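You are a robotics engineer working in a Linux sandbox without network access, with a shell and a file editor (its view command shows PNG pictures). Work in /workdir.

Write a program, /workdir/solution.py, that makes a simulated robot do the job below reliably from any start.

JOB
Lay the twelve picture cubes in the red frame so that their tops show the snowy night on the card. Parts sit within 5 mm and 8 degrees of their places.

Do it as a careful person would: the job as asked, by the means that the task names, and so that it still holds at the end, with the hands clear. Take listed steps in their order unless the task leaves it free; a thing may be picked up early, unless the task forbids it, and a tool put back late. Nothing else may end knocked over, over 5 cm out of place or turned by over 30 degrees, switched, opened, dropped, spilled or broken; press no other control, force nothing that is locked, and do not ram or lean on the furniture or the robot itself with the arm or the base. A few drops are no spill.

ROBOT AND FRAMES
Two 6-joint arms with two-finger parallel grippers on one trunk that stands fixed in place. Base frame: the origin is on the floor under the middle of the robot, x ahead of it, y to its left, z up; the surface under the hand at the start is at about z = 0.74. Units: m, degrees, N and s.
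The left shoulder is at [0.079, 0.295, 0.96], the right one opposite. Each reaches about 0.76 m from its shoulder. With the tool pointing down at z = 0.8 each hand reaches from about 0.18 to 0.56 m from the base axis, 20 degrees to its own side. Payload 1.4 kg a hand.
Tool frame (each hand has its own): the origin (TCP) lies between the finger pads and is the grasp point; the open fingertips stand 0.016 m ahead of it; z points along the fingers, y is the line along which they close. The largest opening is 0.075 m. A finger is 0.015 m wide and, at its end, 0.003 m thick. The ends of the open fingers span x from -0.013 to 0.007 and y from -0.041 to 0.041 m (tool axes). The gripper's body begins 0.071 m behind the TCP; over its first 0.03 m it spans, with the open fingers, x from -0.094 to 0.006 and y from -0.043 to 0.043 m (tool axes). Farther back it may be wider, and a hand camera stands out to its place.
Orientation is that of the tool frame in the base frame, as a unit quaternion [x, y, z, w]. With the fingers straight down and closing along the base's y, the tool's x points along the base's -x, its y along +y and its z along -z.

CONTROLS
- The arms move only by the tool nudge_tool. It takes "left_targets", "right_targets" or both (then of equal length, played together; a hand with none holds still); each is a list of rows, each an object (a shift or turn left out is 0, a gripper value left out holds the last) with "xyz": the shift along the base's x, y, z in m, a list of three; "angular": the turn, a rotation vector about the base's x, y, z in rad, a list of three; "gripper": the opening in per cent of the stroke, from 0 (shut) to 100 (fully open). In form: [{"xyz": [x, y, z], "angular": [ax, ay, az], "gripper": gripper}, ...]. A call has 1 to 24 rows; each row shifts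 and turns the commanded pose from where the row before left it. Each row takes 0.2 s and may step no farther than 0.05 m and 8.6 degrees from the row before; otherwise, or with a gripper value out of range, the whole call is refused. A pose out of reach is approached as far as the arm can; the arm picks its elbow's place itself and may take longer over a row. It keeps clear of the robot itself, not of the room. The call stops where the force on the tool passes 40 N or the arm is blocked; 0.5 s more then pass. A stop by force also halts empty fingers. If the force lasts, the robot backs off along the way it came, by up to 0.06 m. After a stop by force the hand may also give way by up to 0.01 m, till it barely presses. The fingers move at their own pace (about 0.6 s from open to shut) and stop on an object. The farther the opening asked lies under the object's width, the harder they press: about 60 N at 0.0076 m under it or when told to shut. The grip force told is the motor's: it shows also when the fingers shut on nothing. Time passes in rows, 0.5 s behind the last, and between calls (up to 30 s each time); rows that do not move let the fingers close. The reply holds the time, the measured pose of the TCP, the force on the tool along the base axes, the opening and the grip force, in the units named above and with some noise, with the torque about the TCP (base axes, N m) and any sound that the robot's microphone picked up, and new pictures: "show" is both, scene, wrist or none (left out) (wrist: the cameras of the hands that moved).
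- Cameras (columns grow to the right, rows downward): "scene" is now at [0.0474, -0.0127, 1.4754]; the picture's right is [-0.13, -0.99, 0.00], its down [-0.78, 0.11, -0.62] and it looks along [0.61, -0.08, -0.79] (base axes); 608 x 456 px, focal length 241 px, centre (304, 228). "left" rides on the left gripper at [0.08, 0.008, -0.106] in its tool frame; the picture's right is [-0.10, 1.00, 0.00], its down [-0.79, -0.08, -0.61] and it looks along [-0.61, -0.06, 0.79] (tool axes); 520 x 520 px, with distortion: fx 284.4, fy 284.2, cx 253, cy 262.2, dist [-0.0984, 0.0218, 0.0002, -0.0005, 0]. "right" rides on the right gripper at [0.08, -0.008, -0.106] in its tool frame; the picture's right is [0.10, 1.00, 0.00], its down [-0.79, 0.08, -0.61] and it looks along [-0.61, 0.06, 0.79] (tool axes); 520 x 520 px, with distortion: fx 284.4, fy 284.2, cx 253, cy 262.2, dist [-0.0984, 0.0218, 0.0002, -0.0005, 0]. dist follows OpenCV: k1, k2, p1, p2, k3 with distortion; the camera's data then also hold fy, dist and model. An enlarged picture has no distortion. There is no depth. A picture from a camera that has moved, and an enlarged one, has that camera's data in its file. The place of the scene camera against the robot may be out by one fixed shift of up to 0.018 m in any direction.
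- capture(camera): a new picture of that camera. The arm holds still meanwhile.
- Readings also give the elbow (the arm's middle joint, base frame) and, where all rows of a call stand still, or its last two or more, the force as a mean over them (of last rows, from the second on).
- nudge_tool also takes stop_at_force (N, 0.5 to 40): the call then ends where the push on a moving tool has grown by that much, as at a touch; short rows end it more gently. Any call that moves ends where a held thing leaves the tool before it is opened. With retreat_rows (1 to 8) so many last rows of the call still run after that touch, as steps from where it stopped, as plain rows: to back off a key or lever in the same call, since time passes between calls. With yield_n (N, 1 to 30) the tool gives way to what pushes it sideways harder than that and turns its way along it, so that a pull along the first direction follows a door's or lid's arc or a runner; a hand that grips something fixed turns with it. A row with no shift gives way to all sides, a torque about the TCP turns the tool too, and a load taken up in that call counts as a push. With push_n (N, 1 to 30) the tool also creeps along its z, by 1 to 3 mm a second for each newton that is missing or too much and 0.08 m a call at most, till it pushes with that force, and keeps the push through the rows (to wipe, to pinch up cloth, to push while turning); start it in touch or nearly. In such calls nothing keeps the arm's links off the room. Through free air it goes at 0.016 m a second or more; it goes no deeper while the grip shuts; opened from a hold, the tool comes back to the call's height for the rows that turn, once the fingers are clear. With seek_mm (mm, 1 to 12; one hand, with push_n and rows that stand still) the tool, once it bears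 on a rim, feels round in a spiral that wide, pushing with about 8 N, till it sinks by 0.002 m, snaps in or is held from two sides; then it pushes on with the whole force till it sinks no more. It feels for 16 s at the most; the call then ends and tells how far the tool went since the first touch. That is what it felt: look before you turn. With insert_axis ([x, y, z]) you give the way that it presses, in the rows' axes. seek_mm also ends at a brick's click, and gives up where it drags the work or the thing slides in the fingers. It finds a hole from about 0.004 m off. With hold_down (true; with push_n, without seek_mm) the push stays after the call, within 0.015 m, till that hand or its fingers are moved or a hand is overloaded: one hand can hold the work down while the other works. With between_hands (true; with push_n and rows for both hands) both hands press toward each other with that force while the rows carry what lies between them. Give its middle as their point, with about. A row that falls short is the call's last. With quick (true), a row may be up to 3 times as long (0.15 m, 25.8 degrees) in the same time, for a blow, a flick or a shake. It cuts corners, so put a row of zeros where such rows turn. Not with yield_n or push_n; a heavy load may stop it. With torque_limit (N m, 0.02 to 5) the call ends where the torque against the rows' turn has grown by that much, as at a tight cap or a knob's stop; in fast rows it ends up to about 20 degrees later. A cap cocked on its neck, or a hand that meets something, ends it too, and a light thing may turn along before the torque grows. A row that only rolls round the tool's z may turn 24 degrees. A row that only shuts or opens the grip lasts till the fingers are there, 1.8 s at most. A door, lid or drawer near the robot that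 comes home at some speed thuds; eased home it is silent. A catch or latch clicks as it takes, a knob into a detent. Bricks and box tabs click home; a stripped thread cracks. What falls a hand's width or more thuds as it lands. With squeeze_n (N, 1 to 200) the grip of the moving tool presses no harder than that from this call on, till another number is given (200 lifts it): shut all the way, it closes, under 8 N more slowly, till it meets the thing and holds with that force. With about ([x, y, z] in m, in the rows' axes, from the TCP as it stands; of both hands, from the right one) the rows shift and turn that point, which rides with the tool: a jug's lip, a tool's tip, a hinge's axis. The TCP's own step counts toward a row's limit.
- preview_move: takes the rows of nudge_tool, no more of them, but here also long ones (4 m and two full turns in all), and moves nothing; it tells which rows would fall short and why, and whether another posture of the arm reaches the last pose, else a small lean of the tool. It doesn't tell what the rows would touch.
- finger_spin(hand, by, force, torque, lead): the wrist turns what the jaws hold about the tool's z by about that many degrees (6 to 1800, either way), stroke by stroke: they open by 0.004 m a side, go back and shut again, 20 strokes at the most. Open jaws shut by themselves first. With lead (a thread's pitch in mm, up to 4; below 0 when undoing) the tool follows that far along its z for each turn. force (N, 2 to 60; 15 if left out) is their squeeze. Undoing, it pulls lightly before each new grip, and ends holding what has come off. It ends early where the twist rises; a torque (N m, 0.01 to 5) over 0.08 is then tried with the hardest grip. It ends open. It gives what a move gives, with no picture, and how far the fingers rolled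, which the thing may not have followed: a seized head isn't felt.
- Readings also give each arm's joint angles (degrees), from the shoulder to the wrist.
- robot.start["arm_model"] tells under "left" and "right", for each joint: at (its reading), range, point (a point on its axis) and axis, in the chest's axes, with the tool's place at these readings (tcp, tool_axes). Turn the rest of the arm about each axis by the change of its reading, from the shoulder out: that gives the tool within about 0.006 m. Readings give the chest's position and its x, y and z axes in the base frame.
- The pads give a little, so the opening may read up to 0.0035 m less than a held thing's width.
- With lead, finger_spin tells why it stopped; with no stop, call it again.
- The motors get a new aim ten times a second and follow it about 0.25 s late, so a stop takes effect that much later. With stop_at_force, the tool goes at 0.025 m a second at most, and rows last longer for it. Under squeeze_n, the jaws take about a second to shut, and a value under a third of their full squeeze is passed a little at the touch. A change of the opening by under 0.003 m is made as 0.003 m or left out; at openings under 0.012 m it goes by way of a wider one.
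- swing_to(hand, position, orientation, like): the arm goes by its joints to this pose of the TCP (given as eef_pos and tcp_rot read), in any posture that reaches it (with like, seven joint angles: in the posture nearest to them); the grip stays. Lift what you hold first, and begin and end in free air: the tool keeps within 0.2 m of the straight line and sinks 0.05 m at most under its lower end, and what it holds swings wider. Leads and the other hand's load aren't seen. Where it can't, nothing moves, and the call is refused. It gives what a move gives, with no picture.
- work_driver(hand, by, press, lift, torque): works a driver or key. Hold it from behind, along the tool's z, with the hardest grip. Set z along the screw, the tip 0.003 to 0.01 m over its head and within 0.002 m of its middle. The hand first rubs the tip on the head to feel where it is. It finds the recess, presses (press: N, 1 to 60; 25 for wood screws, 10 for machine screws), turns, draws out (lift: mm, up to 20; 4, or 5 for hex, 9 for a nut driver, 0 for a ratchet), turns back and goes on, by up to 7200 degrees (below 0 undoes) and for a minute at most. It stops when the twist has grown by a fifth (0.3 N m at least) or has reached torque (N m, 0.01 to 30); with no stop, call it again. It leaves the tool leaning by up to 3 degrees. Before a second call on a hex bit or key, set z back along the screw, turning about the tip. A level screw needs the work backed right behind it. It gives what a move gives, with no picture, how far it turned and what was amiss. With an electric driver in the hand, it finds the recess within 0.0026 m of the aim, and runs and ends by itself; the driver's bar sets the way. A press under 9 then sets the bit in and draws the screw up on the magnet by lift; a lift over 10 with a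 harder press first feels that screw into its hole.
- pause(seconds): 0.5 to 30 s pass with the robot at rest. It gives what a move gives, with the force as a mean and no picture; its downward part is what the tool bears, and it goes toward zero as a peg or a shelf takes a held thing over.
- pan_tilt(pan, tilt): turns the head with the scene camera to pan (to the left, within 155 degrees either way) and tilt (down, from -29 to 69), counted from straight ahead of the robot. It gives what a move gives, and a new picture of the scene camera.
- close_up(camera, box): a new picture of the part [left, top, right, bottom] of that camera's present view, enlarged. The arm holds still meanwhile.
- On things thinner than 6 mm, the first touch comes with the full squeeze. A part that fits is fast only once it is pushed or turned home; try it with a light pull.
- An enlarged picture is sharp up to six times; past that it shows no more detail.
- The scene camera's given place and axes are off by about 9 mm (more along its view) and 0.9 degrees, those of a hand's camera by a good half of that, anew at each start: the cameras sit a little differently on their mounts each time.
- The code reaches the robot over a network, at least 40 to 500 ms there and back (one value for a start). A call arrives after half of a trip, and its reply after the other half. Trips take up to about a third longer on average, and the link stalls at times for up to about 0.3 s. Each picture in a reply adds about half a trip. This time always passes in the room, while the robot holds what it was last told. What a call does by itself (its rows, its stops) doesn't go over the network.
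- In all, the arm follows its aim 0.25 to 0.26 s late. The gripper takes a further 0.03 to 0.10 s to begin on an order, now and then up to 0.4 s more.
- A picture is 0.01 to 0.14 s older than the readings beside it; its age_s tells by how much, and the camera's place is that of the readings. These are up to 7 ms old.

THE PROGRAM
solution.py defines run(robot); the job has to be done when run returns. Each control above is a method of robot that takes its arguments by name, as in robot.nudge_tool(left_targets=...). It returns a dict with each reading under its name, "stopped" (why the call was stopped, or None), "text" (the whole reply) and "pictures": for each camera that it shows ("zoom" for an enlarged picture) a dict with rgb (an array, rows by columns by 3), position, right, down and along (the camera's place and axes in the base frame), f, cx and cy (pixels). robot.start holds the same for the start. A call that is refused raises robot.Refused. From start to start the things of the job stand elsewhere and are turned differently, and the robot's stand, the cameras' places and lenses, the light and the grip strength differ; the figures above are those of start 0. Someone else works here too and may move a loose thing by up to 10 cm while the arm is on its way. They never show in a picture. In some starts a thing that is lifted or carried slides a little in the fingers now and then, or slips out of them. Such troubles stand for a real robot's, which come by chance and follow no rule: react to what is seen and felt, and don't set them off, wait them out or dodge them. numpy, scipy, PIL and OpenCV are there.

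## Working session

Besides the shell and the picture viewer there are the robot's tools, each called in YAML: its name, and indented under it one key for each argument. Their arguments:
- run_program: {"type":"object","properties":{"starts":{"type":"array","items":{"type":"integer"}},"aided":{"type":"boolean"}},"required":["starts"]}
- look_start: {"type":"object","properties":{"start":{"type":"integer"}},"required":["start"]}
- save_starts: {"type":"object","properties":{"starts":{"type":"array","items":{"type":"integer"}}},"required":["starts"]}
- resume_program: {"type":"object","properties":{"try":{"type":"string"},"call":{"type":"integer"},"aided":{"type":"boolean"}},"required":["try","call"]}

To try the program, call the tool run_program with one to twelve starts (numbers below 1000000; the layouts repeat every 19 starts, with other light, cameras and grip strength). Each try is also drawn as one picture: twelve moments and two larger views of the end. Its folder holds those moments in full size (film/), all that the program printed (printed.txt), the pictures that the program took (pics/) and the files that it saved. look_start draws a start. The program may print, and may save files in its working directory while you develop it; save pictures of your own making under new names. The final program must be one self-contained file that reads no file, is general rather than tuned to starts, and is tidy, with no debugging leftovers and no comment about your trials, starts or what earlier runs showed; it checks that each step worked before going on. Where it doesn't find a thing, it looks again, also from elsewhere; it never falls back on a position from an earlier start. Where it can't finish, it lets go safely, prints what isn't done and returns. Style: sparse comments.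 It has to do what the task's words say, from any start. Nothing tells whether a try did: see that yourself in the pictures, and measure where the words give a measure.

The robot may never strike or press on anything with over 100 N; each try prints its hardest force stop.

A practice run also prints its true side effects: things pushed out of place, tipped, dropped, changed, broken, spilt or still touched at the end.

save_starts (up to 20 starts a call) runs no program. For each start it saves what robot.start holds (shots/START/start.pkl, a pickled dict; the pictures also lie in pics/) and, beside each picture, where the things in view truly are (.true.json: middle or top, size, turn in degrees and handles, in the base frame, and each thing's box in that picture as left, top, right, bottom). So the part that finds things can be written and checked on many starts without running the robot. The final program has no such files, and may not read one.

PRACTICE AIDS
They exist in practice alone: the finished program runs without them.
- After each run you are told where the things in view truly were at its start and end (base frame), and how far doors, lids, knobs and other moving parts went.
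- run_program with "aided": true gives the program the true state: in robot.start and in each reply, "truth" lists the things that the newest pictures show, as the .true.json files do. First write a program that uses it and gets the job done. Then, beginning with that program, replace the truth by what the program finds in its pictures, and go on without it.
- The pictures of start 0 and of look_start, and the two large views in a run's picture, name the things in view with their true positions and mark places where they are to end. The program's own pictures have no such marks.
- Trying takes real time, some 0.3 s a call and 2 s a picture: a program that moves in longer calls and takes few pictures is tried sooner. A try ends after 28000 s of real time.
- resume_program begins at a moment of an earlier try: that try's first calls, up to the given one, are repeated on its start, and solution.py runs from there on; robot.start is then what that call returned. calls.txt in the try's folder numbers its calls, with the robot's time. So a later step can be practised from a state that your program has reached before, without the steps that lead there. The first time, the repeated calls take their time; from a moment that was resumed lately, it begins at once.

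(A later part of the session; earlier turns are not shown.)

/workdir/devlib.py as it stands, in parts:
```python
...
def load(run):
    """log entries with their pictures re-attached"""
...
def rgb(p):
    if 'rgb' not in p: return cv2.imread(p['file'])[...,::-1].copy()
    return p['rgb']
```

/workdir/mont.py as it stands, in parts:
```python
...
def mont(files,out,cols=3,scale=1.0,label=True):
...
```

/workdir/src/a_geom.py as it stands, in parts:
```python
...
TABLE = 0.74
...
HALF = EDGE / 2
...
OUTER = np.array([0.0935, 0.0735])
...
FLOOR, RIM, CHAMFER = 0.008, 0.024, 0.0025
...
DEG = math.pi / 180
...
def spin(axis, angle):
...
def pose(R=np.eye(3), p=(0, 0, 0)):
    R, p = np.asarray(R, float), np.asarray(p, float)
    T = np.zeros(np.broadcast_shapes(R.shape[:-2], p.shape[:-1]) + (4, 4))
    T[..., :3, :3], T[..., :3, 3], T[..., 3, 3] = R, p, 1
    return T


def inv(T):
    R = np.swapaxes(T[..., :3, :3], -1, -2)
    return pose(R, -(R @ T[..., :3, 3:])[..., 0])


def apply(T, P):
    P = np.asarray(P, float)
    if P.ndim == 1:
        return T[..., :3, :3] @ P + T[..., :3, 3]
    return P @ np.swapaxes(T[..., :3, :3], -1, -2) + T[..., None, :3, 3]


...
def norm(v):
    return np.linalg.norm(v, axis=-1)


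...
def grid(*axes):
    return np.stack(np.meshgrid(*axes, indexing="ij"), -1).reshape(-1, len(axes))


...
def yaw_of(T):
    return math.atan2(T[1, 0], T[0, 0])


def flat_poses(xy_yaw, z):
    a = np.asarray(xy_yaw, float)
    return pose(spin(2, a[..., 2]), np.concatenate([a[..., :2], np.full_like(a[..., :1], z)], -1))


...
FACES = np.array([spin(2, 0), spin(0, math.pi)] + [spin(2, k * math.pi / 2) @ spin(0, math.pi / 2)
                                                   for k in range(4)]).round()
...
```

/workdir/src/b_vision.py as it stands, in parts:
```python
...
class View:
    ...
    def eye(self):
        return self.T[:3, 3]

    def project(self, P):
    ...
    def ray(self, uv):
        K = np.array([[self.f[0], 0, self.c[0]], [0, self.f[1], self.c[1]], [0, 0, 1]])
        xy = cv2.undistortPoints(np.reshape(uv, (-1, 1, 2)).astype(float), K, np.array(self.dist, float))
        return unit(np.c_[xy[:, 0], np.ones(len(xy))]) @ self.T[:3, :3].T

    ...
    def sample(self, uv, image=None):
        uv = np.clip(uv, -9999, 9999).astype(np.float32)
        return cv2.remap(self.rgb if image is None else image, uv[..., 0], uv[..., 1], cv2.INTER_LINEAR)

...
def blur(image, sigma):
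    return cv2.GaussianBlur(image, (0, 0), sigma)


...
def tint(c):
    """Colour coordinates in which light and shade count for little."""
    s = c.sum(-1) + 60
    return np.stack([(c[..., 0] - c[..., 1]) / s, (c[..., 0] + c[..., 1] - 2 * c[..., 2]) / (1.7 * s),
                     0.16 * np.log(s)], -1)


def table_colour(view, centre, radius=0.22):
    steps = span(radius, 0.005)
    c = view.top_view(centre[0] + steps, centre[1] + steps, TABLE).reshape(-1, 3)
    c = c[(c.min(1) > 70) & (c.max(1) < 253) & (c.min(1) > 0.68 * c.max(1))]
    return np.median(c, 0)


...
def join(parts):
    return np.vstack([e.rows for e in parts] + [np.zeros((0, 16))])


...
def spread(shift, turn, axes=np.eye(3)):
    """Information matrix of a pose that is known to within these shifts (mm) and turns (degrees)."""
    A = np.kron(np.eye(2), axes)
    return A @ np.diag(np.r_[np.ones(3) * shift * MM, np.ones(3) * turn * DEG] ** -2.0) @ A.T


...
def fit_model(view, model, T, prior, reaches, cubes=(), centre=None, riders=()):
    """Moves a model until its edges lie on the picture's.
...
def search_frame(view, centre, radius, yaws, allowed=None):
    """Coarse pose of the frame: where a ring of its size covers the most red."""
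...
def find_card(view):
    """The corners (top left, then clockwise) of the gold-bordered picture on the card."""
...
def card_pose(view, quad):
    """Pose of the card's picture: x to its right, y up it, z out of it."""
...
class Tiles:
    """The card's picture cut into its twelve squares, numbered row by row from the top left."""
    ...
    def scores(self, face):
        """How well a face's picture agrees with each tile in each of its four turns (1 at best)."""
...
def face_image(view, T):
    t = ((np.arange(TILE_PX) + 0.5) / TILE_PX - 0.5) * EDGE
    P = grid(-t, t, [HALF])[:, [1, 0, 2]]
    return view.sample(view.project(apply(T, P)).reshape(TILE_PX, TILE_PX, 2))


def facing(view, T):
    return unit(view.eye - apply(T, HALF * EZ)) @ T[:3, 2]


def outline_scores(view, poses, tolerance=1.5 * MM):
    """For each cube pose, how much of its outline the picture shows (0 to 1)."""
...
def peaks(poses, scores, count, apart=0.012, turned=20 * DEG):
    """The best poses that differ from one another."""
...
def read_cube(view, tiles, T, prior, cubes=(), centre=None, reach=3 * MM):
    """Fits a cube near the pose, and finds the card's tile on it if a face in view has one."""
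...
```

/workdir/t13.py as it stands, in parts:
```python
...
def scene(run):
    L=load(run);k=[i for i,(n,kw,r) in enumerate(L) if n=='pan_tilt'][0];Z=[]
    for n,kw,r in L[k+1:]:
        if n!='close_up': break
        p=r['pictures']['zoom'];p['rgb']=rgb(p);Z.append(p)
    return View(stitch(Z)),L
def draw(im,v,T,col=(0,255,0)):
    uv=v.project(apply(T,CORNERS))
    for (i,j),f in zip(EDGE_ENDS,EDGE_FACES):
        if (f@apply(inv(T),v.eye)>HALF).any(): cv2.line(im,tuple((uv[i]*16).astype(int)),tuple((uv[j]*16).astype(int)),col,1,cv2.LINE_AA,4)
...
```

```bash
cd /workdir && cat src/kin0.py && cat src/e2.py && cat devlib.py t13.py mont.py
```

```text
import math
import numpy as np
import cv2
from scipy.spatial.transform import Rotation

def rot(v):
    return cv2.Rodrigues(np.asarray(v, float))[0]
def rotvec(R):
    return Rotation.from_matrix(R).as_rotvec()
def pose(R=None, p=(0, 0, 0)):
    T = np.eye(4)
    if R is not None: T[:3, :3] = R
    T[:3, 3] = p
    return T
def inv(T):
    return pose(T[:3, :3].T, -T[:3, :3].T @ T[:3, 3])
def rz(a): return rot([0,0,a])
def ry(a): return rot([0,a,0])
def rx(a): return rot([a,0,0])
LO=np.radians([-148,-88,2,-88,2,-118]); HI=np.radians([173,118,175,88,178,118])
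def fk(side,q,frames=False):
    s=-side  # +1 right
    T=pose(rz(s*q[0]),[0.06,0.3*side,0.96]); F=[T]
    T=T@pose(ry(q[1]),[0.02,0,0]);F.append(T)
    T=T@pose(ry(q[2]),[0,0,0.264]);F.append(T)
    T=T@pose(ry(q[3]),[-0.06,0,0.245]);F.append(T)
    T=T@pose(rx(s*q[4]),[0,0,0.074]);F.append(T)
    T=T@pose(ry(q[5]));F.append(T)
    T=T@pose(rx(-s*np.pi/2),[0.044,s*0.1663,0])
    return (T,F) if frames else T
def ik(side,T):
    s=-side
    R=T[:3,:3];W=T[:3,3]-0.044*R[:,0]-0.1663*R[:,2]-[0.06,0.3*side,0.96]
    phi=math.atan2(W[1],W[0]);Rl=rz(-phi)@R;z=Rl[:,2]
    a=math.atan2(z[0],z[2])%(2*np.pi);q5=math.acos(np.clip(s*z[1],-1,1))
    u=math.hypot(W[0],W[1])-0.02-0.074*math.sin(a);v=W[2]-0.074*math.cos(a)
    L1,L2,b=0.264,math.hypot(0.06,0.245),math.atan2(0.06,0.245)
    c=(u*u+v*v-L1*L1-L2*L2)/(2*L1*L2)
    if abs(c)>1: return None
    e=math.acos(c);q2=math.atan2(u,v)-math.atan2(L2*math.sin(e),L1+L2*c)
    q3=e+b;q4=a-q2-q3
    x=(ry(a)@rx(s*q5)).T@Rl[:,0]
    return np.array([s*phi,q2,q3,q4,q5,math.atan2(-x[2],x[0])])
DOWN=np.diag([-1.,1,-1])
class Arm:
    def __init__(s,robot,name):
        s.robot=robot;s.name=name;s.side=1 if name=='left' else -1
        s.read(robot.start);s.cmd=s.T.copy()
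    def read(s,r):
        s.r=r
        s.T=pose(Rotation.from_quat(r[s.name+'_tcp_rot']).as_matrix(),r[s.name+'_eef_pos'])
        s.q=np.radians(np.delete(r[s.name+'_joint angles'],2))
    def play(s,Ts,grip=None,**kw):
        rows=[];c=s.cmd
        for T in Ts:
            rows.append({'xyz':(T[:3,3]-c[:3,3]).tolist(),'angular':rotvec(T[:3,:3]@c[:3,:3].T).tolist()});c=T
            if grip is not None: rows[-1]['gripper']=grip
        for i in range(0,len(rows),24):
            r=s.robot.nudge_tool(**{s.name+'_targets':rows[i:i+24]},**kw);s.read(r)
            if r['stopped']: print('STOP',r['stopped'])
        s.cmd=c.copy()
        return r
    def line(s,T,step=0.04,n=None,**kw):
        d=T[:3,3]-s.cmd[:3,3];w=rotvec(T[:3,:3]@s.cmd[:3,:3].T)
        n=n or int(max(np.linalg.norm(d)/step,np.linalg.norm(w)/0.14))+1
        return s.play([pose(rot(w*k/n)@s.cmd[:3,:3],s.cmd[:3,3]+d*k/n) for k in range(1,n+1)],**kw)
    def joint(s,T,**kw):
        q0=ik(s.side,s.cmd);q1=ik(s.side,T)
        for n in range(1,200):
            Ts=[fk(s.side,q0+(q1-q0)*k/n) for k in range(n+1)]
            if all(np.linalg.norm(a[:3,3]-b[:3,3])<0.045 and np.linalg.norm(rotvec(a[:3,:3]@b[:3,:3].T))<0.14 for a,b in zip(Ts,Ts[1:])): break
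        return s.play(Ts[1:],**kw)
    def err(s):
        return np.round((s.T[:3,3]-s.cmd[:3,3])*1000,1),np.round(np.degrees(rotvec(s.T[:3,:3]@s.cmd[:3,:3].T)),2)
class Rec:
    def __init__(s,robot):
        s._r=robot;s.start=robot.start;s.Refused=robot.Refused;s.log=[('start',{},robot.start)]
    def __getattr__(s,n):
        f=getattr(s._r,n)
        def g(**kw):
            r=f(**kw);s.log.append((n,kw,r));return r
        return g
    def save(s):
        import pickle
        L=[(n,kw,{**r,'pictures':{c:{k:v for k,v in p.items() if k!='rgb'} for c,p in r.get('pictures',{}).items()}}) for n,kw,r in s.log]
        pickle.dump(L,open('log.pkl','wb'))
def run(robot):
    robot=Rec(robot)
    try: main(robot)
    finally: robot.save()
def main(robot):
    L,R=Arm(robot,'left'),Arm(robot,'right')
    fr=[t for t in robot.start['truth'] if 'frame' in t['name']][0];c=np.array(fr['centre'])
    park=lambda a,**k:a.joint(pose(rz(a.side*0.7)@DOWN,[0.22,a.side*0.46,0.97]),**k)
    for a in (L,R): park(a,show='wrist')
    p=robot.pan_tilt(pan=0,tilt=54)['pictures']['scene']
    P=np.array([[x,y,z] for x,z in ((0.17,0.74),(0.85,0.98)) for y in (-0.62,0.62)])-p['position']
    u=p['cx']+p['f']*(P@p['right'])/(P@p['along']);v=p['cy']+p['f']*(P@p['down'])/(P@p['along'])
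    w,h=608/4*p['f']/300,456/4*p['f']/300
    for y in np.arange(v.min(),v.max(),h-2):
        for x in np.arange(max(u.min(),0),min(u.max(),608),w-2):
            x=min(x,608-w);robot.close_up(camera='scene',box=[x,y,x+w,y+h])
    for a in (L,R):
        a.joint(pose(DOWN,[0.33,a.side*0.2,0.93]),show='wrist')
        robot.close_up(camera=a.name,box=[150,120,360,330])
        a.line(a.cmd,grip=75,n=3,show='wrist')
        robot.close_up(camera=a.name,box=[150,120,360,330])
        a.line(a.cmd,grip=100,n=3)
        park(a)
    if abs(c[0]-0.473)<1e-3 and abs(c[1]+0.14)<1e-3:
        eye=np.array(p['position'])
        for pos,ax in [([0.45,-0.05,1.1],1),([0.45,-0.05,1.1],0)]:
            d=np.array(pos)-eye;d/=np.linalg.norm(d);best=None
            for sg in (1,-1):
              for a in np.arange(0,6.28,.1):
                e1=np.cross(d,[0,1,0]);e1/=np.linalg.norm(e1);z=rot(d*a)@e1
                Rm=np.c_[np.cross(sg*d,z),sg*d,z] if ax==1 else np.c_[sg*d,np.cross(z,sg*d),z]
                T=pose(Rm,pos+Rm@[0,0,.07]);q=ik(-1,T)
                if q is None: continue
                m=min((q-LO).min(),(HI-q).min())
                if best is None or m>best[0]: best=(m,T)
            print(best[0]);R.joint(best[1])
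            Q=np.array(pos)-eye;uu=p['cx']+p['f']*(Q@p['right'])/(Q@p['along']);vv=p['cy']+p['f']*(Q@p['down'])/(Q@p['along'])
            robot.close_up(camera='scene',box=[uu-90,vv-67,uu+90,vv+67])
        park(R)
    for t in robot.start['truth']:
        if t['name']=='picture cube' and t['centre'][0]<0.46:
            a=L if t['centre'][1]>0 else R
            T=pose(DOWN,np.array(t['centre'])+[0,0,0.06]);q=ik(a.side,T)
            if q is None or (q<LO+.05).any() or (q>HI-.05).any(): continue
            a.joint(pose(DOWN,T[:3,3]+[0,0,.05]));a.line(T,show='wrist')
            robot.close_up(camera=a.name,box=[170,110,340,280])
            park(a)
import pickle,glob,json,os,cv2,numpy as np
def load(run):
    """log entries with their pictures re-attached"""
    L=pickle.load(open(f'runs/{run}/log.pkl','rb'))
    files={}
    for f in sorted(glob.glob(f'runs/{run}/pics/*.png')):
        files.setdefault(os.path.basename(f)[:-4].split('_')[1],[]).append(f)
    for k in files: files[k].sort(key=lambda f:int(os.path.basename(f).split('_')[0]))
    idx={k:0 for k in files}
    for n,kw,r in L:
        for c,p in r.get('pictures',{}).items():
            p['file']=files[c][idx[c]];idx[c]+=1
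    return L
def rgb(p):
    if 'rgb' not in p: return cv2.imread(p['file'])[...,::-1].copy()
    return p['rgb']
import sys,time
exec(open('src/a_geom.py').read()+open('src/b_vision.py').read())
from devlib import *
from mont import mont
np.set_printoptions(precision=3,suppress=True,linewidth=200)
def scene(run):
    L=load(run);k=[i for i,(n,kw,r) in enumerate(L) if n=='pan_tilt'][0];Z=[]
    for n,kw,r in L[k+1:]:
        if n!='close_up': break
        p=r['pictures']['zoom'];p['rgb']=rgb(p);Z.append(p)
    return View(stitch(Z)),L
def draw(im,v,T,col=(0,255,0)):
    uv=v.project(apply(T,CORNERS))
    for (i,j),f in zip(EDGE_ENDS,EDGE_FACES):
        if (f@apply(inv(T),v.eye)>HALF).any(): cv2.line(im,tuple((uv[i]*16).astype(int)),tuple((uv[j]*16).astype(int)),col,1,cv2.LINE_AA,4)
if __name__=='__main__':
  ims=[]
  for s in (2,5,28,10,13,17):
    v,L=scene(f'005_start{s}');t0=time.time()
    quad=find_card(v);C=card_pose(v,quad);tiles=Tiles(v,quad);t1=time.time()
    sc,F=search_frame(v,(0.47,0),(0.3,0.45),np.arange(0,math.pi,4*DEG));t2=time.time()
    f=fit_model(v,frame_edges,F,spread(20,(1.5,1.5,5)),(8,5,3,2))
    tr=L[0][2]['truth'][0]
    print(s,C[:3,3],np.degrees(math.asin(C[2,2])).round(1),round(sc,2),f.T[:3,3]-tr['centre'],np.degrees(yaw_of(f.T))-tr['yaw'],round(f.support,2),label_marks(v,f.T),t1-t0,t2-t1,time.time()-t2,[len(e.rows) for e in tiles.edges])
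    ims.append(np.vstack([np.hstack(tiles.images[r*4:r*4+4]) for r in range(3)]).astype(np.uint8)[...,::-1])
  mont(ims,'v/a.png',3,1.5)
import sys, cv2, numpy as np
def mont(files,out,cols=3,scale=1.0,label=True):
    ims=[cv2.imread(f) if isinstance(f,str) else f for f in files]
    if scale!=1: ims=[cv2.resize(i,None,fx=scale,fy=scale,interpolation=cv2.INTER_AREA if scale<1 else cv2.INTER_CUBIC) for i in ims]
    h=max(i.shape[0] for i in ims); w=max(i.shape[1] for i in ims)
    cols=min(cols,len(ims))
    rows=(len(ims)+cols-1)//cols
    M=np.zeros((rows*h,cols*w,3),np.uint8)
    for k,i in enumerate(ims):
        y,x=(k//cols)*h,(k%cols)*w
        M[y:y+i.shape[0],x:x+i.shape[1]]=i
        if label and isinstance(files[k],str): cv2.putText(M,files[k].split('/')[-1][:-4],(x+3,y+14),0,0.45,(0,0,255),1)
    cv2.imwrite(out,M)
if __name__=='__main__':
    mont(sys.argv[4:],sys.argv[1],int(sys.argv[2]),float(sys.argv[3]))
```

```bash
cd /workdir && python3 - <<'E'
from devlib import *
L=load('005_start2')
for t in L[0][2]['truth']: print(t)
for i,(n,kw,r) in enumerate(L[:60]): print(i,n,list(r.get('pictures',{})),r['time'])
print(L[1][2]['text'])
E
cat runs/005_start2/calls.txt | head -5; ls shots/0 shots/0/*
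```

```text
{'name': 'red cube frame', 'centre': [0.473, -0.14, 0.752], 'size': [0.187, 0.147, 0.024], 'yaw': -90.0, 'tilt': 0, 'foot_top_z': [0.74, 0.764]}
{'name': 'picture cube', 'centre': [0.418, 0.019, 0.76], 'size': [0.04, 0.04, 0.04], 'yaw': 96.0, 'tilt': 0, 'foot_top_z': [0.74, 0.78]}
{'name': 'picture cube', 'centre': [0.3, -0.365, 0.76], 'size': [0.04, 0.04, 0.04], 'yaw': -122.0, 'tilt': 90, 'foot_top_z': [0.74, 0.78]}
{'name': 'picture cube', 'centre': [0.595, -0.071, 0.76], 'size': [0.04, 0.04, 0.04], 'yaw': -38.0, 'tilt': 0, 'foot_top_z': [0.74, 0.78]}
{'name': 'picture cube', 'centre': [0.455, 0.214, 0.76], 'size': [0.04, 0.04, 0.04], 'yaw': -139.0, 'tilt': 0, 'foot_top_z': [0.74, 0.78]}
{'name': 'picture cube', 'centre': [0.501, -0.449, 0.76], 'size': [0.04, 0.04, 0.04], 'yaw': 169.0, 'tilt': 0, 'foot_top_z': [0.74, 0.78]}
{'name': 'picture cube', 'centre': [0.541, 0.084, 0.76], 'size': [0.04, 0.04, 0.04], 'yaw': 2.0, 'tilt': 0, 'foot_top_z': [0.74, 0.78]}
{'name': 'picture cube', 'centre': [0.577, -0.441, 0.76], 'size': [0.04, 0.04, 0.04], 'yaw': -100.0, 'tilt': 0, 'foot_top_z': [0.74, 0.78]}
{'name': 'picture cube', 'centre': [0.428, -0.298, 0.76], 'size': [0.04, 0.04, 0.04], 'yaw': -125.0, 'tilt': 90, 'foot_top_z': [0.74, 0.78]}
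{'name': 'picture cube', 'centre': [0.458, 0.143, 0.76], 'size': [0.04, 0.04, 0.04], 'yaw': -124.0, 'tilt': 90, 'foot_top_z': [0.74, 0.78]}
{'name': 'picture cube', 'centre': [0.488, 0.02, 0.76], 'size': [0.04, 0.04, 0.04], 'yaw': 176.0, 'tilt': 0, 'foot_top_z': [0.74, 0.78]}
{'name': 'picture cube', 'centre': [0.312, -0.219, 0.76], 'size': [0.04, 0.04, 0.04], 'yaw': 76.0, 'tilt': 0, 'foot_top_z': [0.74, 0.78]}
{'name': 'picture cube', 'centre': [0.426, -0.526, 0.76], 'size': [0.04, 0.04, 0.04], 'yaw': 80.0, 'tilt': 0, 'foot_top_z': [0.74, 0.78]}
0 start ['scene', 'right', 'left'] 0.0
1 nudge_tool ['left'] 1.8
2 nudge_tool ['right'] 3.6
3 pan_tilt ['scene'] 4.9
1 1.8 s nudge_tool
2 3.6 s nudge_tool
3 4.9 s pan_tilt
4 5.0 s close_up
5 5.1 s close_up
shots/0/start.pkl

shots/0:
pics
start.pkl

shots/0/pics:
000_left.json
000_left.png
000_left.true.json
000_right.json
000_right.png
000_right.true.json
000_scene.json
000_scene.png
000_scene.true.jsonTraceback (most recent call last):
  File "<stdin>", line 4, in <module>
KeyError: 'time'
```

View /workdir/start0/pics/000_scene.png

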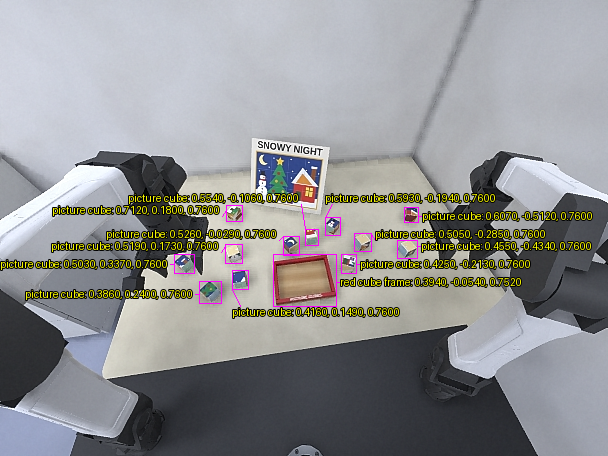

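```bash
cd /workdir && python3 - <<'E'
from t13 import *
v,L=scene('005_start17')
print(v.size)
cv2.imwrite('v/a.png',cv2.resize(v.rgb[...,::-1],None,fx=0.75,fy=0.75,interpolation=cv2.INTER_AREA))
for i,(n,kw,r) in enumerate(L[:60]): print(i,n,list(r.get('pictures',{})),end=';')
print(L[1][2]['text'])
E
```

```text
[2398 1344]
0 start ['scene', 'right', 'left'];1 nudge_tool ['left'];2 nudge_tool ['right'];3 pan_tilt ['scene'];4 close_up ['zoom'];5 close_up ['zoom'];6 close_up ['zoom'];7 close_up ['zoom'];8 close_up ['zoom'];9 close_up ['zoom'];10 close_up ['zoom'];11 close_up ['zoom'];12 close_up ['zoom'];13 close_up ['zoom'];14 close_up ['zoom'];15 close_up ['zoom'];16 nudge_tool ['left'];17 close_up ['zoom'];18 nudge_tool ['left'];19 close_up ['zoom'];20 nudge_tool [];21 nudge_tool [];22 nudge_tool ['right'];23 close_up ['zoom'];24 nudge_tool ['right'];25 close_up ['zoom'];26 nudge_tool [];27 nudge_tool [];28 nudge_tool [];29 nudge_tool ['right'];30 close_up ['zoom'];31 nudge_tool [];32 nudge_tool [];33 nudge_tool ['right'];34 close_up ['zoom'];35 nudge_tool [];36 nudge_tool [];37 nudge_tool ['right'];38 close_up ['zoom'];39 nudge_tool [];40 nudge_tool [];41 nudge_tool ['right'];42 close_up ['zoom'];43 nudge_tool [];time: 1.6
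left_eef_pos: [0.2203, 0.461, 0.9688]
left_tcp_rot: [-0.337, 0.941, -0.003, -0.006]
left_contact_force: [1.8, 1.2, 0.9]
left_ft_torque: [-0.01, 0.02, 0.03]
left_opening: 0.0751
left_grip_force: 0.1
left_joint angles: [-44.2, 0.4, 0.0, 106.8, 73.4, 89.9, -4.8]
left_elbow: [0.0761, 0.3152, 1.2242]
right_eef_pos: [0.3009, -0.1424, 1.0229]
right_tcp_rot: [-0.003, 1.0, 0.005, 0.0]
right_contact_force: [0.4, 0.4, 0.4]
right_ft_torque: [0.01, -0.05, -0.02]
right_opening: 0.0751
right_grip_force: 0.0
right_joint angles: [28.7, 12.4, 0.0, 81.0, 86.3, 89.5, 28.5]
right_elbow: [0.1269, -0.2629, 1.2181]
left joints allow a turn about the tool's z of: [120.0, -130.0]
chest position: [0.0001, -0.0001, 0.96]
chest axes: [[1.0, 0.0, 0.0], [0.0, 1.0, 0.0], [0.0, 0.0, 1.0]]
head pan, tilt: [-7.1, 59.3][ WARN:0@0.493] global loadsave.cpp:1063 imwrite_ Unsupported depth image for selected encoder is fallbacked to CV_8U.
```

View /workdir/v/a.png

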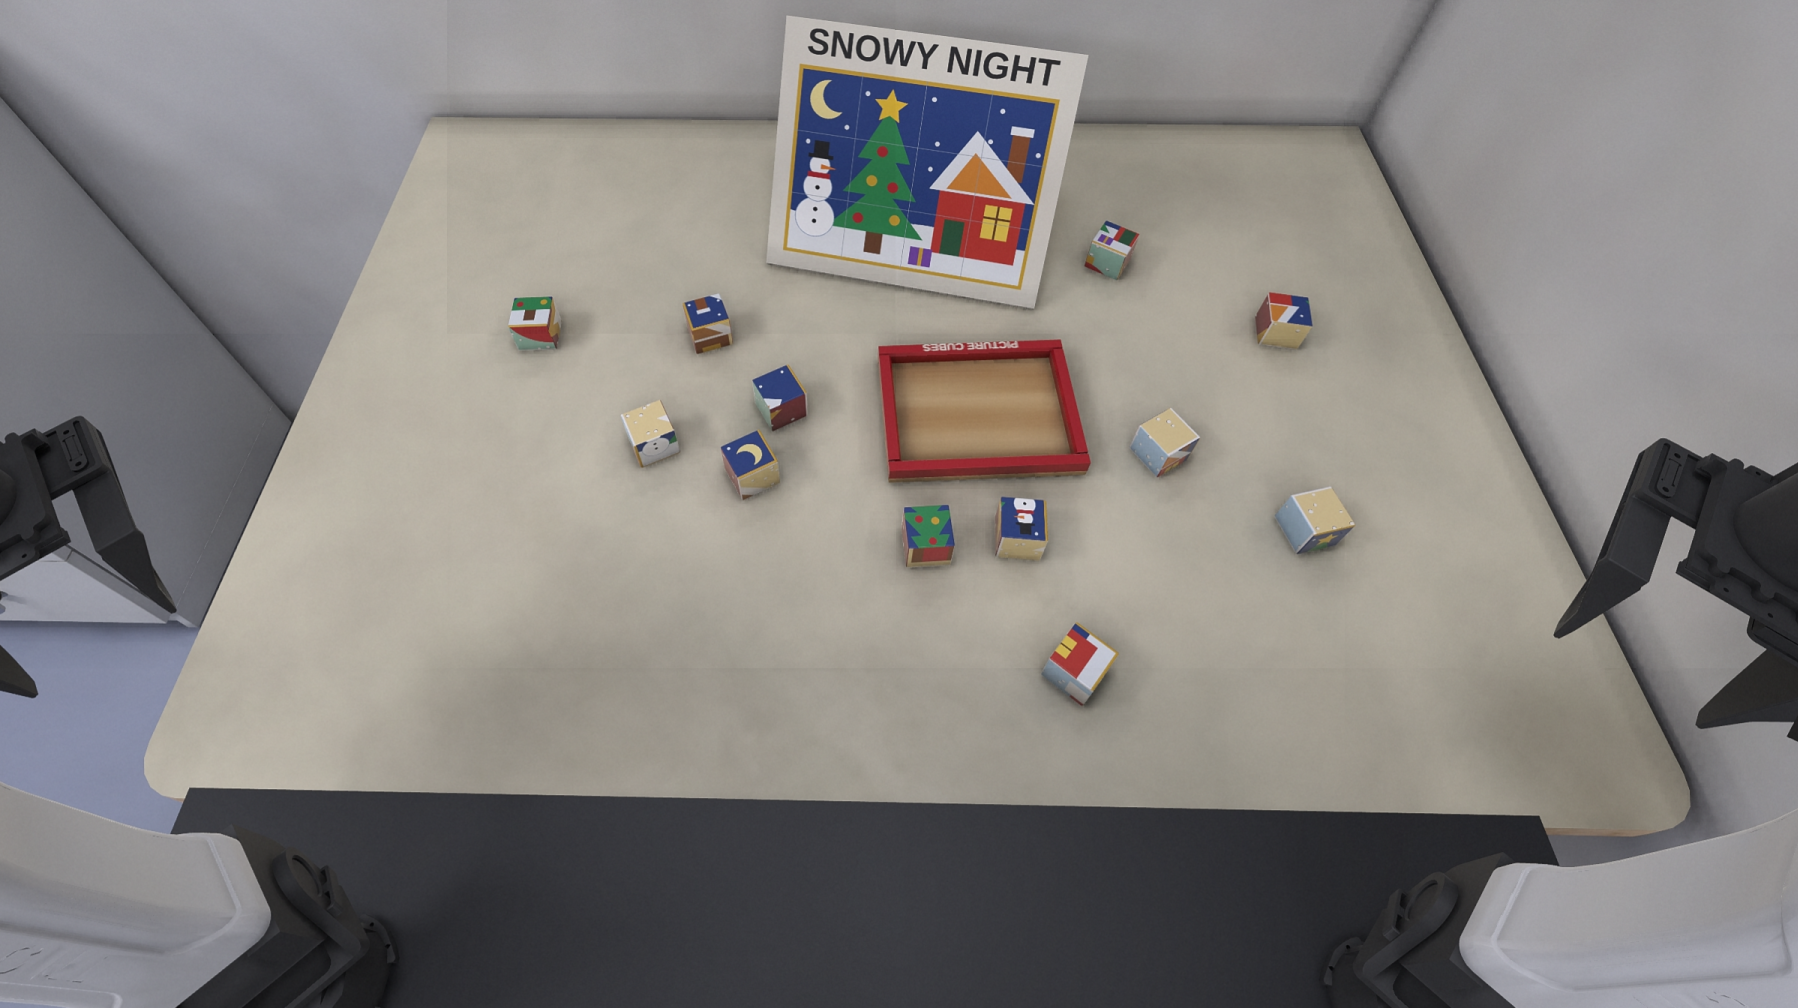

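```bash
cd /workdir && cat >> src/b_vision.py <<'E'


# ---------------------------------------------------------------- the table

def table_parts(view, colour):
    """The table's outline in the picture, and a mask of what lies on it."""
    c = blur(view.rgb, 1.0)
    d = tint(c * (colour.sum() / (c.sum(-1, keepdims=True) + 1))) - tint(colour)
    shade = c.sum(-1) / colour.sum()
    slope = norm(cv2.morphologyEx(c, cv2.MORPH_GRADIENT, np.ones((3, 3))))
    bare = (norm(d) < 0.024) & (shade > 0.5) & (shade < 1.3) & (slope < 14)
    _, labels, stats, _ = cv2.connectedComponentsWithStats(cv2.morphologyEx(bare.astype(np.uint8), cv2.MORPH_OPEN,
                                                                            np.ones((5, 5))))
    bare = (labels == 1 + stats[1:, cv2.CC_STAT_AREA].argmax()).astype(np.uint8)
    outline = cv2.convexHull(cv2.findNonZero(bare))
    return outline[:, 0], cv2.fillConvexPoly(np.zeros_like(bare), outline, 1) & (1 - bare)


def paint(mask, view, P, value, grow=0):
    hull = cv2.convexHull(view.project(P).round().clip(-9999, 9999).astype(np.int32))
    cv2.fillConvexPoly(mask, hull, value)
    if grow:
        cv2.polylines(mask, [hull], True, value, 2 * grow)


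def on_plane(view, uv, z):
    rays = view.ray(uv)
    return view.eye + rays * ((z - view.eye[2]) / rays[:, 2:])


def flat_candidates(view, clutter, z):
    """Likely poses of cubes that lie flat, their middles at height z, within the masked parts."""
    inside = cv2.distanceTransform(clutter, cv2.DIST_L2, 3)
    xs, ys = np.arange(0.15, 0.86, 0.0025), np.arange(-0.75, 0.75, 0.0025)
    P = grid(xs, ys, [z]).reshape(len(xs), len(ys), 3)
    depth = view.sample(view.project(P), inside) * ((P - view.eye) @ view.T[:3, 2]) / view.f[0]
    n, labels = cv2.connectedComponents((depth > 0.012).astype(np.uint8))
    out = []
    for k in range(1, n):
        spots = P[labels == k][:4000, :2]
        yaws = np.arange(0, 90, 6) * DEG
        poses = flat_poses(np.c_[np.repeat(spots, len(yaws), 0), np.tile(yaws, len(spots))], z)
        out += peaks(poses, outline_scores(view, poses), min(3 + len(spots) // 60, 24))
    return sorted(out, key=lambda c: -c[0])
E
cat > t14.py <<'E'
from t13 import *
def fix_scene(v,F):
    f=fit_model(v,frame_edges,F,spread(20,(1.0,1.0,5)),(8,5,3,2))
    p=f.T[:3,3];p=v.eye+(p-v.eye)*(TABLE-v.eye[2])/(p[2]-v.eye[2])
    F=flat_poses([p[0],p[1],yaw_of(f.T)],TABLE)
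    v.T=F@inv(f.T)@v.T
    return F,f
ims=[]
for s in (2,5,28,10,13,17):
    v,L=scene(f'005_start{s}');t0=time.time()
    sc,F=search_frame(v,(0.47,0),(0.3,0.45),np.arange(0,math.pi,4*DEG))
    F,f=fix_scene(v,F)
    tr=L[0][2]['truth'];TF=flat_poses([*tr[0]['centre'][:2],tr[0]['yaw']*DEG],TABLE)
    if np.cos(yaw_of(TF)-yaw_of(F))<0: TF=TF@pose(spin(2,math.pi))
    print(s,'frame err',(F[:3,3]-TF[:3,3])*1000)
    v.T=TF@inv(F)@v.T;F=TF
    quad=find_card(v);C=card_pose(v,quad);tiles=Tiles(v,quad)
    print('card',C[:3,3],[ (t['name'],t['centre']) for t in tr if 'cube' not in t['name']])
    col=table_colour(v,F[:3,3]);outline,cl=table_parts(v,col)
    O=on_plane(v,outline,TABLE);print('table',O.min(0),O.max(0),col)
    paint(cl,v,apply(F,grid([-OUTER[0],OUTER[0]],[-OUTER[1],OUTER[1]],[0,RIM])),0,2)
    paint(cl,v,apply(C,grid([-.15,.15],[-.118,.16],[0])),0,2)
    t1=time.time();cands=flat_candidates(v,cl,TABLE+HALF);t2=time.time()
    got=[]
    for sc,T in cands:
        if any(norm(g.T[:3,3]-T[:3,3])<0.03 and g.tile is not None for g in got): continue
        g=read_cube(v,tiles,T,spread((5,5,3),(1,1,6)));g.sc=sc;got.append(g)
    t3=time.time()
    P=np.array([t['centre'] for t in tr[1:]])
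    print(len(cands),'t',round(t1-t0,1),round(t2-t1,1),round(t3-t2,1))
    print('  '.join(f"{g.tile}:{g.sc:.2f}/{g.match:.2f}/{g.support:.2f}/{1000*norm(P-g.T[:3,3]).min():.0f}" for g in got))
    im=v.rgb[...,::-1].astype(np.uint8).copy();im[cl>0]//=2;im[cl>0]+=60
    for g in got: draw(im,v,g.T,(0,255,0) if g.tile is not None else (0,0,255))
    cv2.polylines(im,[outline],True,(255,0,0),3)
    ims.append(im)
mont(ims,'v/a.png',2,0.38)
E
python3 t14.py
```

```text
2 frame err [-12.196  -3.46    0.   ]
card [ 0.743 -0.074  0.832] []
table [ 0.159 -0.736  0.74 ] [0.953 0.468 0.74 ] [157.771 157.609 148.469]
84 t 0.9 0.2 0.8
1:0.67/0.83/0.77/1  7:0.64/0.94/0.87/1  3:0.63/0.97/0.95/4  5:0.61/0.93/0.97/2  8:0.61/0.79/0.58/3  9:0.58/0.99/0.98/2  0:0.58/0.97/0.97/1  4:0.57/0.98/0.90/2  11:0.54/0.99/0.93/2  6:0.51/0.98/0.93/3  10:0.51/0.99/0.97/2  2:0.48/0.97/0.95/2  None:0.23/0.00/0.28/168  None:0.21/0.00/0.20/166  None:0.20/0.00/0.27/133  None:0.19/0.00/0.31/162  None:0.19/0.00/0.11/130  None:0.18/0.00/0.12/158  None:0.18/0.00/0.19/137  None:0.16/0.00/0.35/174  None:0.16/0.00/0.22/175  None:0.16/0.00/0.15/124  None:0.15/0.00/0.26/146  None:0.15/0.00/0.13/233  None:0.11/0.00/0.17/237  None:0.09/0.00/0.10/230
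5 frame err [-16.878 -19.132   0.   ]
card [0.749 0.111 0.827] []
table [ 0.137 -0.592  0.74 ] [0.947 0.607 0.74 ] [161.47  156.705 146.497]
98 t 0.8 0.4 0.7
5:0.70/0.94/0.99/1  1:0.62/0.86/0.78/2  9:0.61/0.99/0.98/110  7:0.61/0.86/0.44/1  3:0.59/0.97/0.96/1  6:0.57/0.99/0.96/1  10:0.57/0.99/0.96/1  2:0.54/0.97/0.95/1  11:0.53/0.99/0.81/2  4:0.52/0.99/0.97/1  8:0.51/0.85/0.80/1  0:0.48/0.97/0.96/2  None:0.36/0.00/0.43/235  None:0.34/0.00/0.33/299  None:0.28/0.00/0.37/307  None:0.25/0.00/0.31/243  None:0.25/0.00/0.31/225  None:0.22/0.00/0.18/290  None:0.20/0.00/0.22/286  None:0.20/0.00/0.30/222  None:0.18/0.00/0.19/208  None:0.18/0.00/0.15/282  None:0.17/0.00/0.26/225  None:0.17/0.00/0.22/277  None:0.16/0.00/0.21/309  None:0.16/0.00/0.19/212  None:0.16/0.00/0.20/298  None:0.16/0.00/0.22/216  None:0.16/0.00/0.17/206  None:0.16/0.00/0.22/201  None:0.16/0.00/0.23/243  None:0.16/0.00/0.20/203  None:0.16/0.00/0.21/296  None:0.16/0.00/0.18/304  None:0.15/0.00/0.25/240  None:0.15/0.00/0.21/317
28 frame err [0.978 5.649 0.   ]
card [0.781 0.044 0.824] []
table [ 0.177 -0.592  0.74 ] [0.989 0.611 0.74 ] [153.48  152.031 143.76 ]
73 t 0.9 0.2 0.3
5:0.66/0.94/0.97/2  1:0.63/0.87/0.84/2  10:0.62/0.98/0.93/1  2:0.60/0.97/0.94/1  3:0.60/0.97/0.80/1  8:0.59/0.83/0.61/2  4:0.58/0.99/0.98/1  0:0.57/0.97/0.97/2  7:0.53/0.87/0.45/1  9:0.52/0.99/0.96/2  6:0.49/0.98/0.90/1  11:0.45/0.98/0.85/2
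10 frame err [16.565  6.76   0.   ]
card [ 0.723 -0.102  0.83 ] []
table [ 0.154 -0.688  0.74 ] [0.949 0.514 0.74 ] [168.    161.719 149.683]
79 t 0.8 0.2 0.6
1:0.67/0.82/0.69/1  2:0.61/0.95/0.74/2  10:0.61/0.98/0.81/1  11:0.61/0.99/0.91/0  4:0.60/0.99/0.98/0  5:0.59/0.95/0.99/2  0:0.59/0.98/0.97/1  7:0.58/0.82/0.42/0  9:0.57/0.99/0.95/2  8:0.57/0.86/0.75/2  6:0.54/0.99/0.98/1  3:0.53/0.97/0.95/2  None:0.27/0.00/0.26/155  None:0.23/0.00/0.28/164  None:0.17/0.00/0.19/158  None:0.17/0.00/0.29/166  None:0.16/0.00/0.18/165  None:0.15/0.00/0.24/163  None:0.15/0.00/0.28/145  None:0.12/0.00/0.23/168  None:0.11/0.00/0.18/161  None:0.09/0.00/0.18/170
13 frame err [ 5.162 14.433  0.   ]
card [ 0.723 -0.123  0.829] []
table [ 0.152 -0.685  0.74 ] [0.951 0.513 0.74 ] [185.382 170.924 155.151]
91 t 0.8 0.2 0.7
1:0.67/0.63/0.36/2  10:0.64/0.99/0.98/2  5:0.64/0.94/0.95/1  0:0.63/0.98/1.00/1  4:0.60/0.99/0.98/2  6:0.60/0.99/0.96/1  7:0.60/0.92/0.72/1  9:0.59/0.99/1.00/1  3:0.58/0.98/0.98/0  8:0.57/0.63/0.99/1  11:0.50/0.99/0.93/1  2:0.48/0.97/0.92/1  None:0.37/0.00/0.55/37  None:0.30/0.00/0.66/40  None:0.28/0.00/0.69/41  None:0.26/0.00/0.35/185  None:0.25/0.00/0.56/49  None:0.24/0.00/0.60/39  None:0.24/0.00/0.34/213  None:0.20/0.00/0.40/196  None:0.19/0.00/0.43/220  None:0.18/0.00/0.26/180  None:0.17/0.00/0.38/216  None:0.17/0.00/0.31/175  None:0.16/0.00/0.42/212  None:0.15/0.00/0.34/165  None:0.13/0.00/0.40/188  None:0.12/0.00/0.32/162
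17 frame err [-14.972 -18.87    0.   ]
card [ 0.785 -0.054  0.831] []
table [ 0.173 -0.644  0.74 ] [0.995 0.565 0.74 ] [170.246 164.432 152.219]
76 t 0.8 0.2 0.4
3:0.63/0.97/0.97/4  6:0.60/0.98/0.95/1  11:0.60/0.99/0.99/3  7:0.58/0.84/0.40/1  1:0.58/0.64/0.44/2  2:0.57/0.97/0.96/3  4:0.57/0.99/0.97/1  10:0.55/0.98/0.89/1  0:0.54/0.98/0.97/2  5:0.53/0.95/1.00/1  9:0.52/0.99/0.94/5  8:0.50/0.83/0.82/3  None:0.12/0.00/0.25/221  None:0.05/0.00/0.15/220  None:0.02/0.00/0.11/221
```

View /workdir/v/a.png

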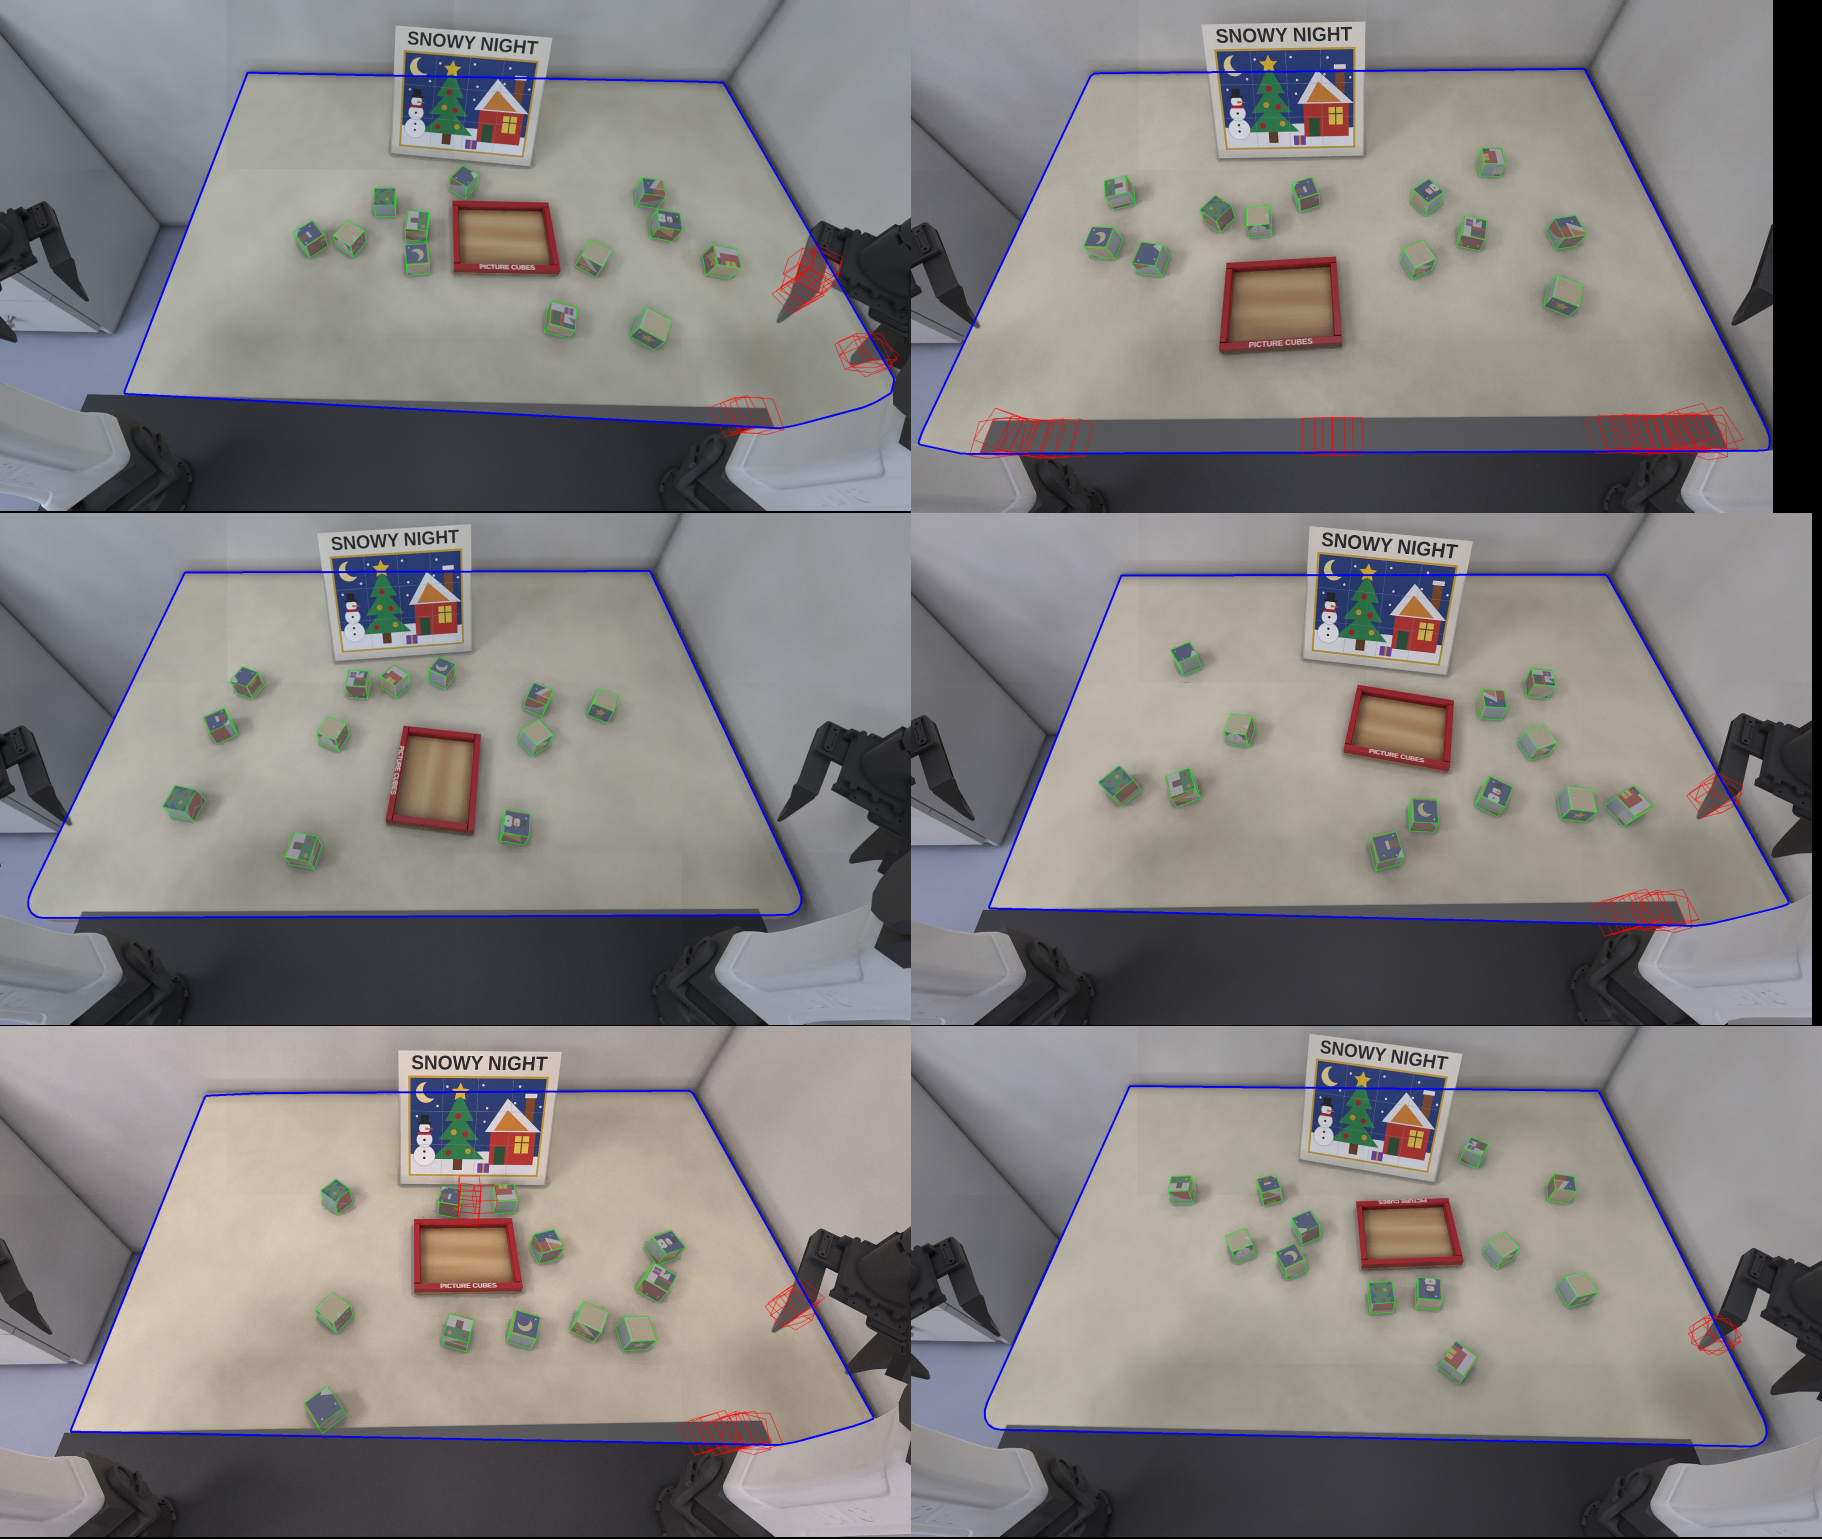

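```bash
cd /workdir && cat > t15.py <<'E'
from t13 import *
def fix_scene(v,F):
    f=fit_model(v,frame_edges,F,spread(20,(1.0,1.0,5)),(8,5,3,2))
    p=f.T[:3,3];p=v.eye+(p-v.eye)*(TABLE-v.eye[2])/(p[2]-v.eye[2])
    F=flat_poses([p[0],p[1],yaw_of(f.T)],TABLE)
    v.T=F@inv(f.T)@v.T
    return F,f
def prep(s):
    v,L=scene(f'005_start{s}')
    sc,F=search_frame(v,(0.47,0),(0.3,0.45),np.arange(0,math.pi,4*DEG))
    F,f=fix_scene(v,F)
    quad=find_card(v);C=card_pose(v,quad);tiles=Tiles(v,quad)
    col=table_colour(v,F[:3,3]);outline,cl=table_parts(v,col)
    paint(cl,v,apply(F,grid([-OUTER[0],OUTER[0]],[-OUTER[1],OUTER[1]],[0,RIM])),0,2)
    paint(cl,v,apply(C,grid([-.15,.15],[-.118,.16],[0])),0,2)
    got=[]
    for sc,T in flat_candidates(v,cl,TABLE+HALF):
        if sc<0.3 or any(norm(g.T[:3,3]-T[:3,3])<0.03 for g in got): continue
        g=read_cube(v,tiles,T,spread((5,5,3),(1,1,6)))
        if g.tile is not None: got.append(g)
    return v,L,F,C,tiles,col,got
if __name__=='__main__':
  ims=[];wrong=[];other=[]
  for s in (2,5,28,10,13,17):
    v,L,F,C,tiles,col,got=prep(s)
    for g in sorted(got,key=lambda g:g.tile):
        S=tiles.scores(face_image(v,g.T));S[g.tile,0]=0;wrong.append((round(float(S.max()),2),g.tile,int(S.argmax()//4)))
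        for R in FACES[1:]:
            X=g.T@pose(R)
            if facing(v,X)>0.15: 
                S=tiles.scores(face_image(v,X));other.append((round(float(S.max()),2),g.tile,int(S.argmax()//4),round(facing(v,X),2)))
        if g.T[2,2]<0.5:
            ims+=[face_image(v,g.T).astype(np.uint8)[...,::-1],tiles.images[g.tile].astype(np.uint8)[...,::-1]];print(g.tile,round(facing(v,g.T),2),round(g.match,2),end='; ')
  print();print(sorted(wrong)[::-1][:12]);print(sorted(other)[::-1][:12])
  mont(ims,'v/a.png',12,1.3)
E
python3 t15.py
```

```text
1 0.47 0.83; 7 0.55 0.94; 8 0.3 0.78; 1 0.49 0.86; 7 0.32 0.86; 8 0.52 0.85; 1 0.63 0.9; 7 0.28 0.87; 8 0.37 0.83; 1 0.39 0.82; 7 0.3 0.82; 8 0.46 0.87; 1 0.3 0.63; 7 0.46 0.92; 8 0.18 0.62; 1 0.27 0.64; 7 0.24 0.84; 8 0.55 0.83; 
[(0.37, 1, 1), (0.33, 1, 1), (0.32, 1, 1), (0.29, 1, 1), (0.26, 1, 1), (0.25, 1, 1), (0.21, 8, 8), (0.2, 9, 11), (0.2, 8, 8), (0.2, 8, 8), (0.2, 8, 8), (0.2, 8, 8)]
[(0.43, 3, 9, np.float64(0.16)), (0.41, 3, 11, np.float64(0.62)), (0.37, 6, 11, np.float64(0.6)), (0.36, 6, 11, np.float64(0.5)), (0.35, 9, 9, np.float64(0.28)), (0.34, 9, 9, np.float64(0.35)), (0.33, 2, 11, np.float64(0.55)), (0.32, 11, 9, np.float64(0.58)), (0.32, 3, 9, np.float64(0.63)), (0.31, 6, 11, np.float64(0.59)), (0.31, 3, 11, np.float64(0.25)), (0.31, 2, 9, np.float64(0.2))]
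```

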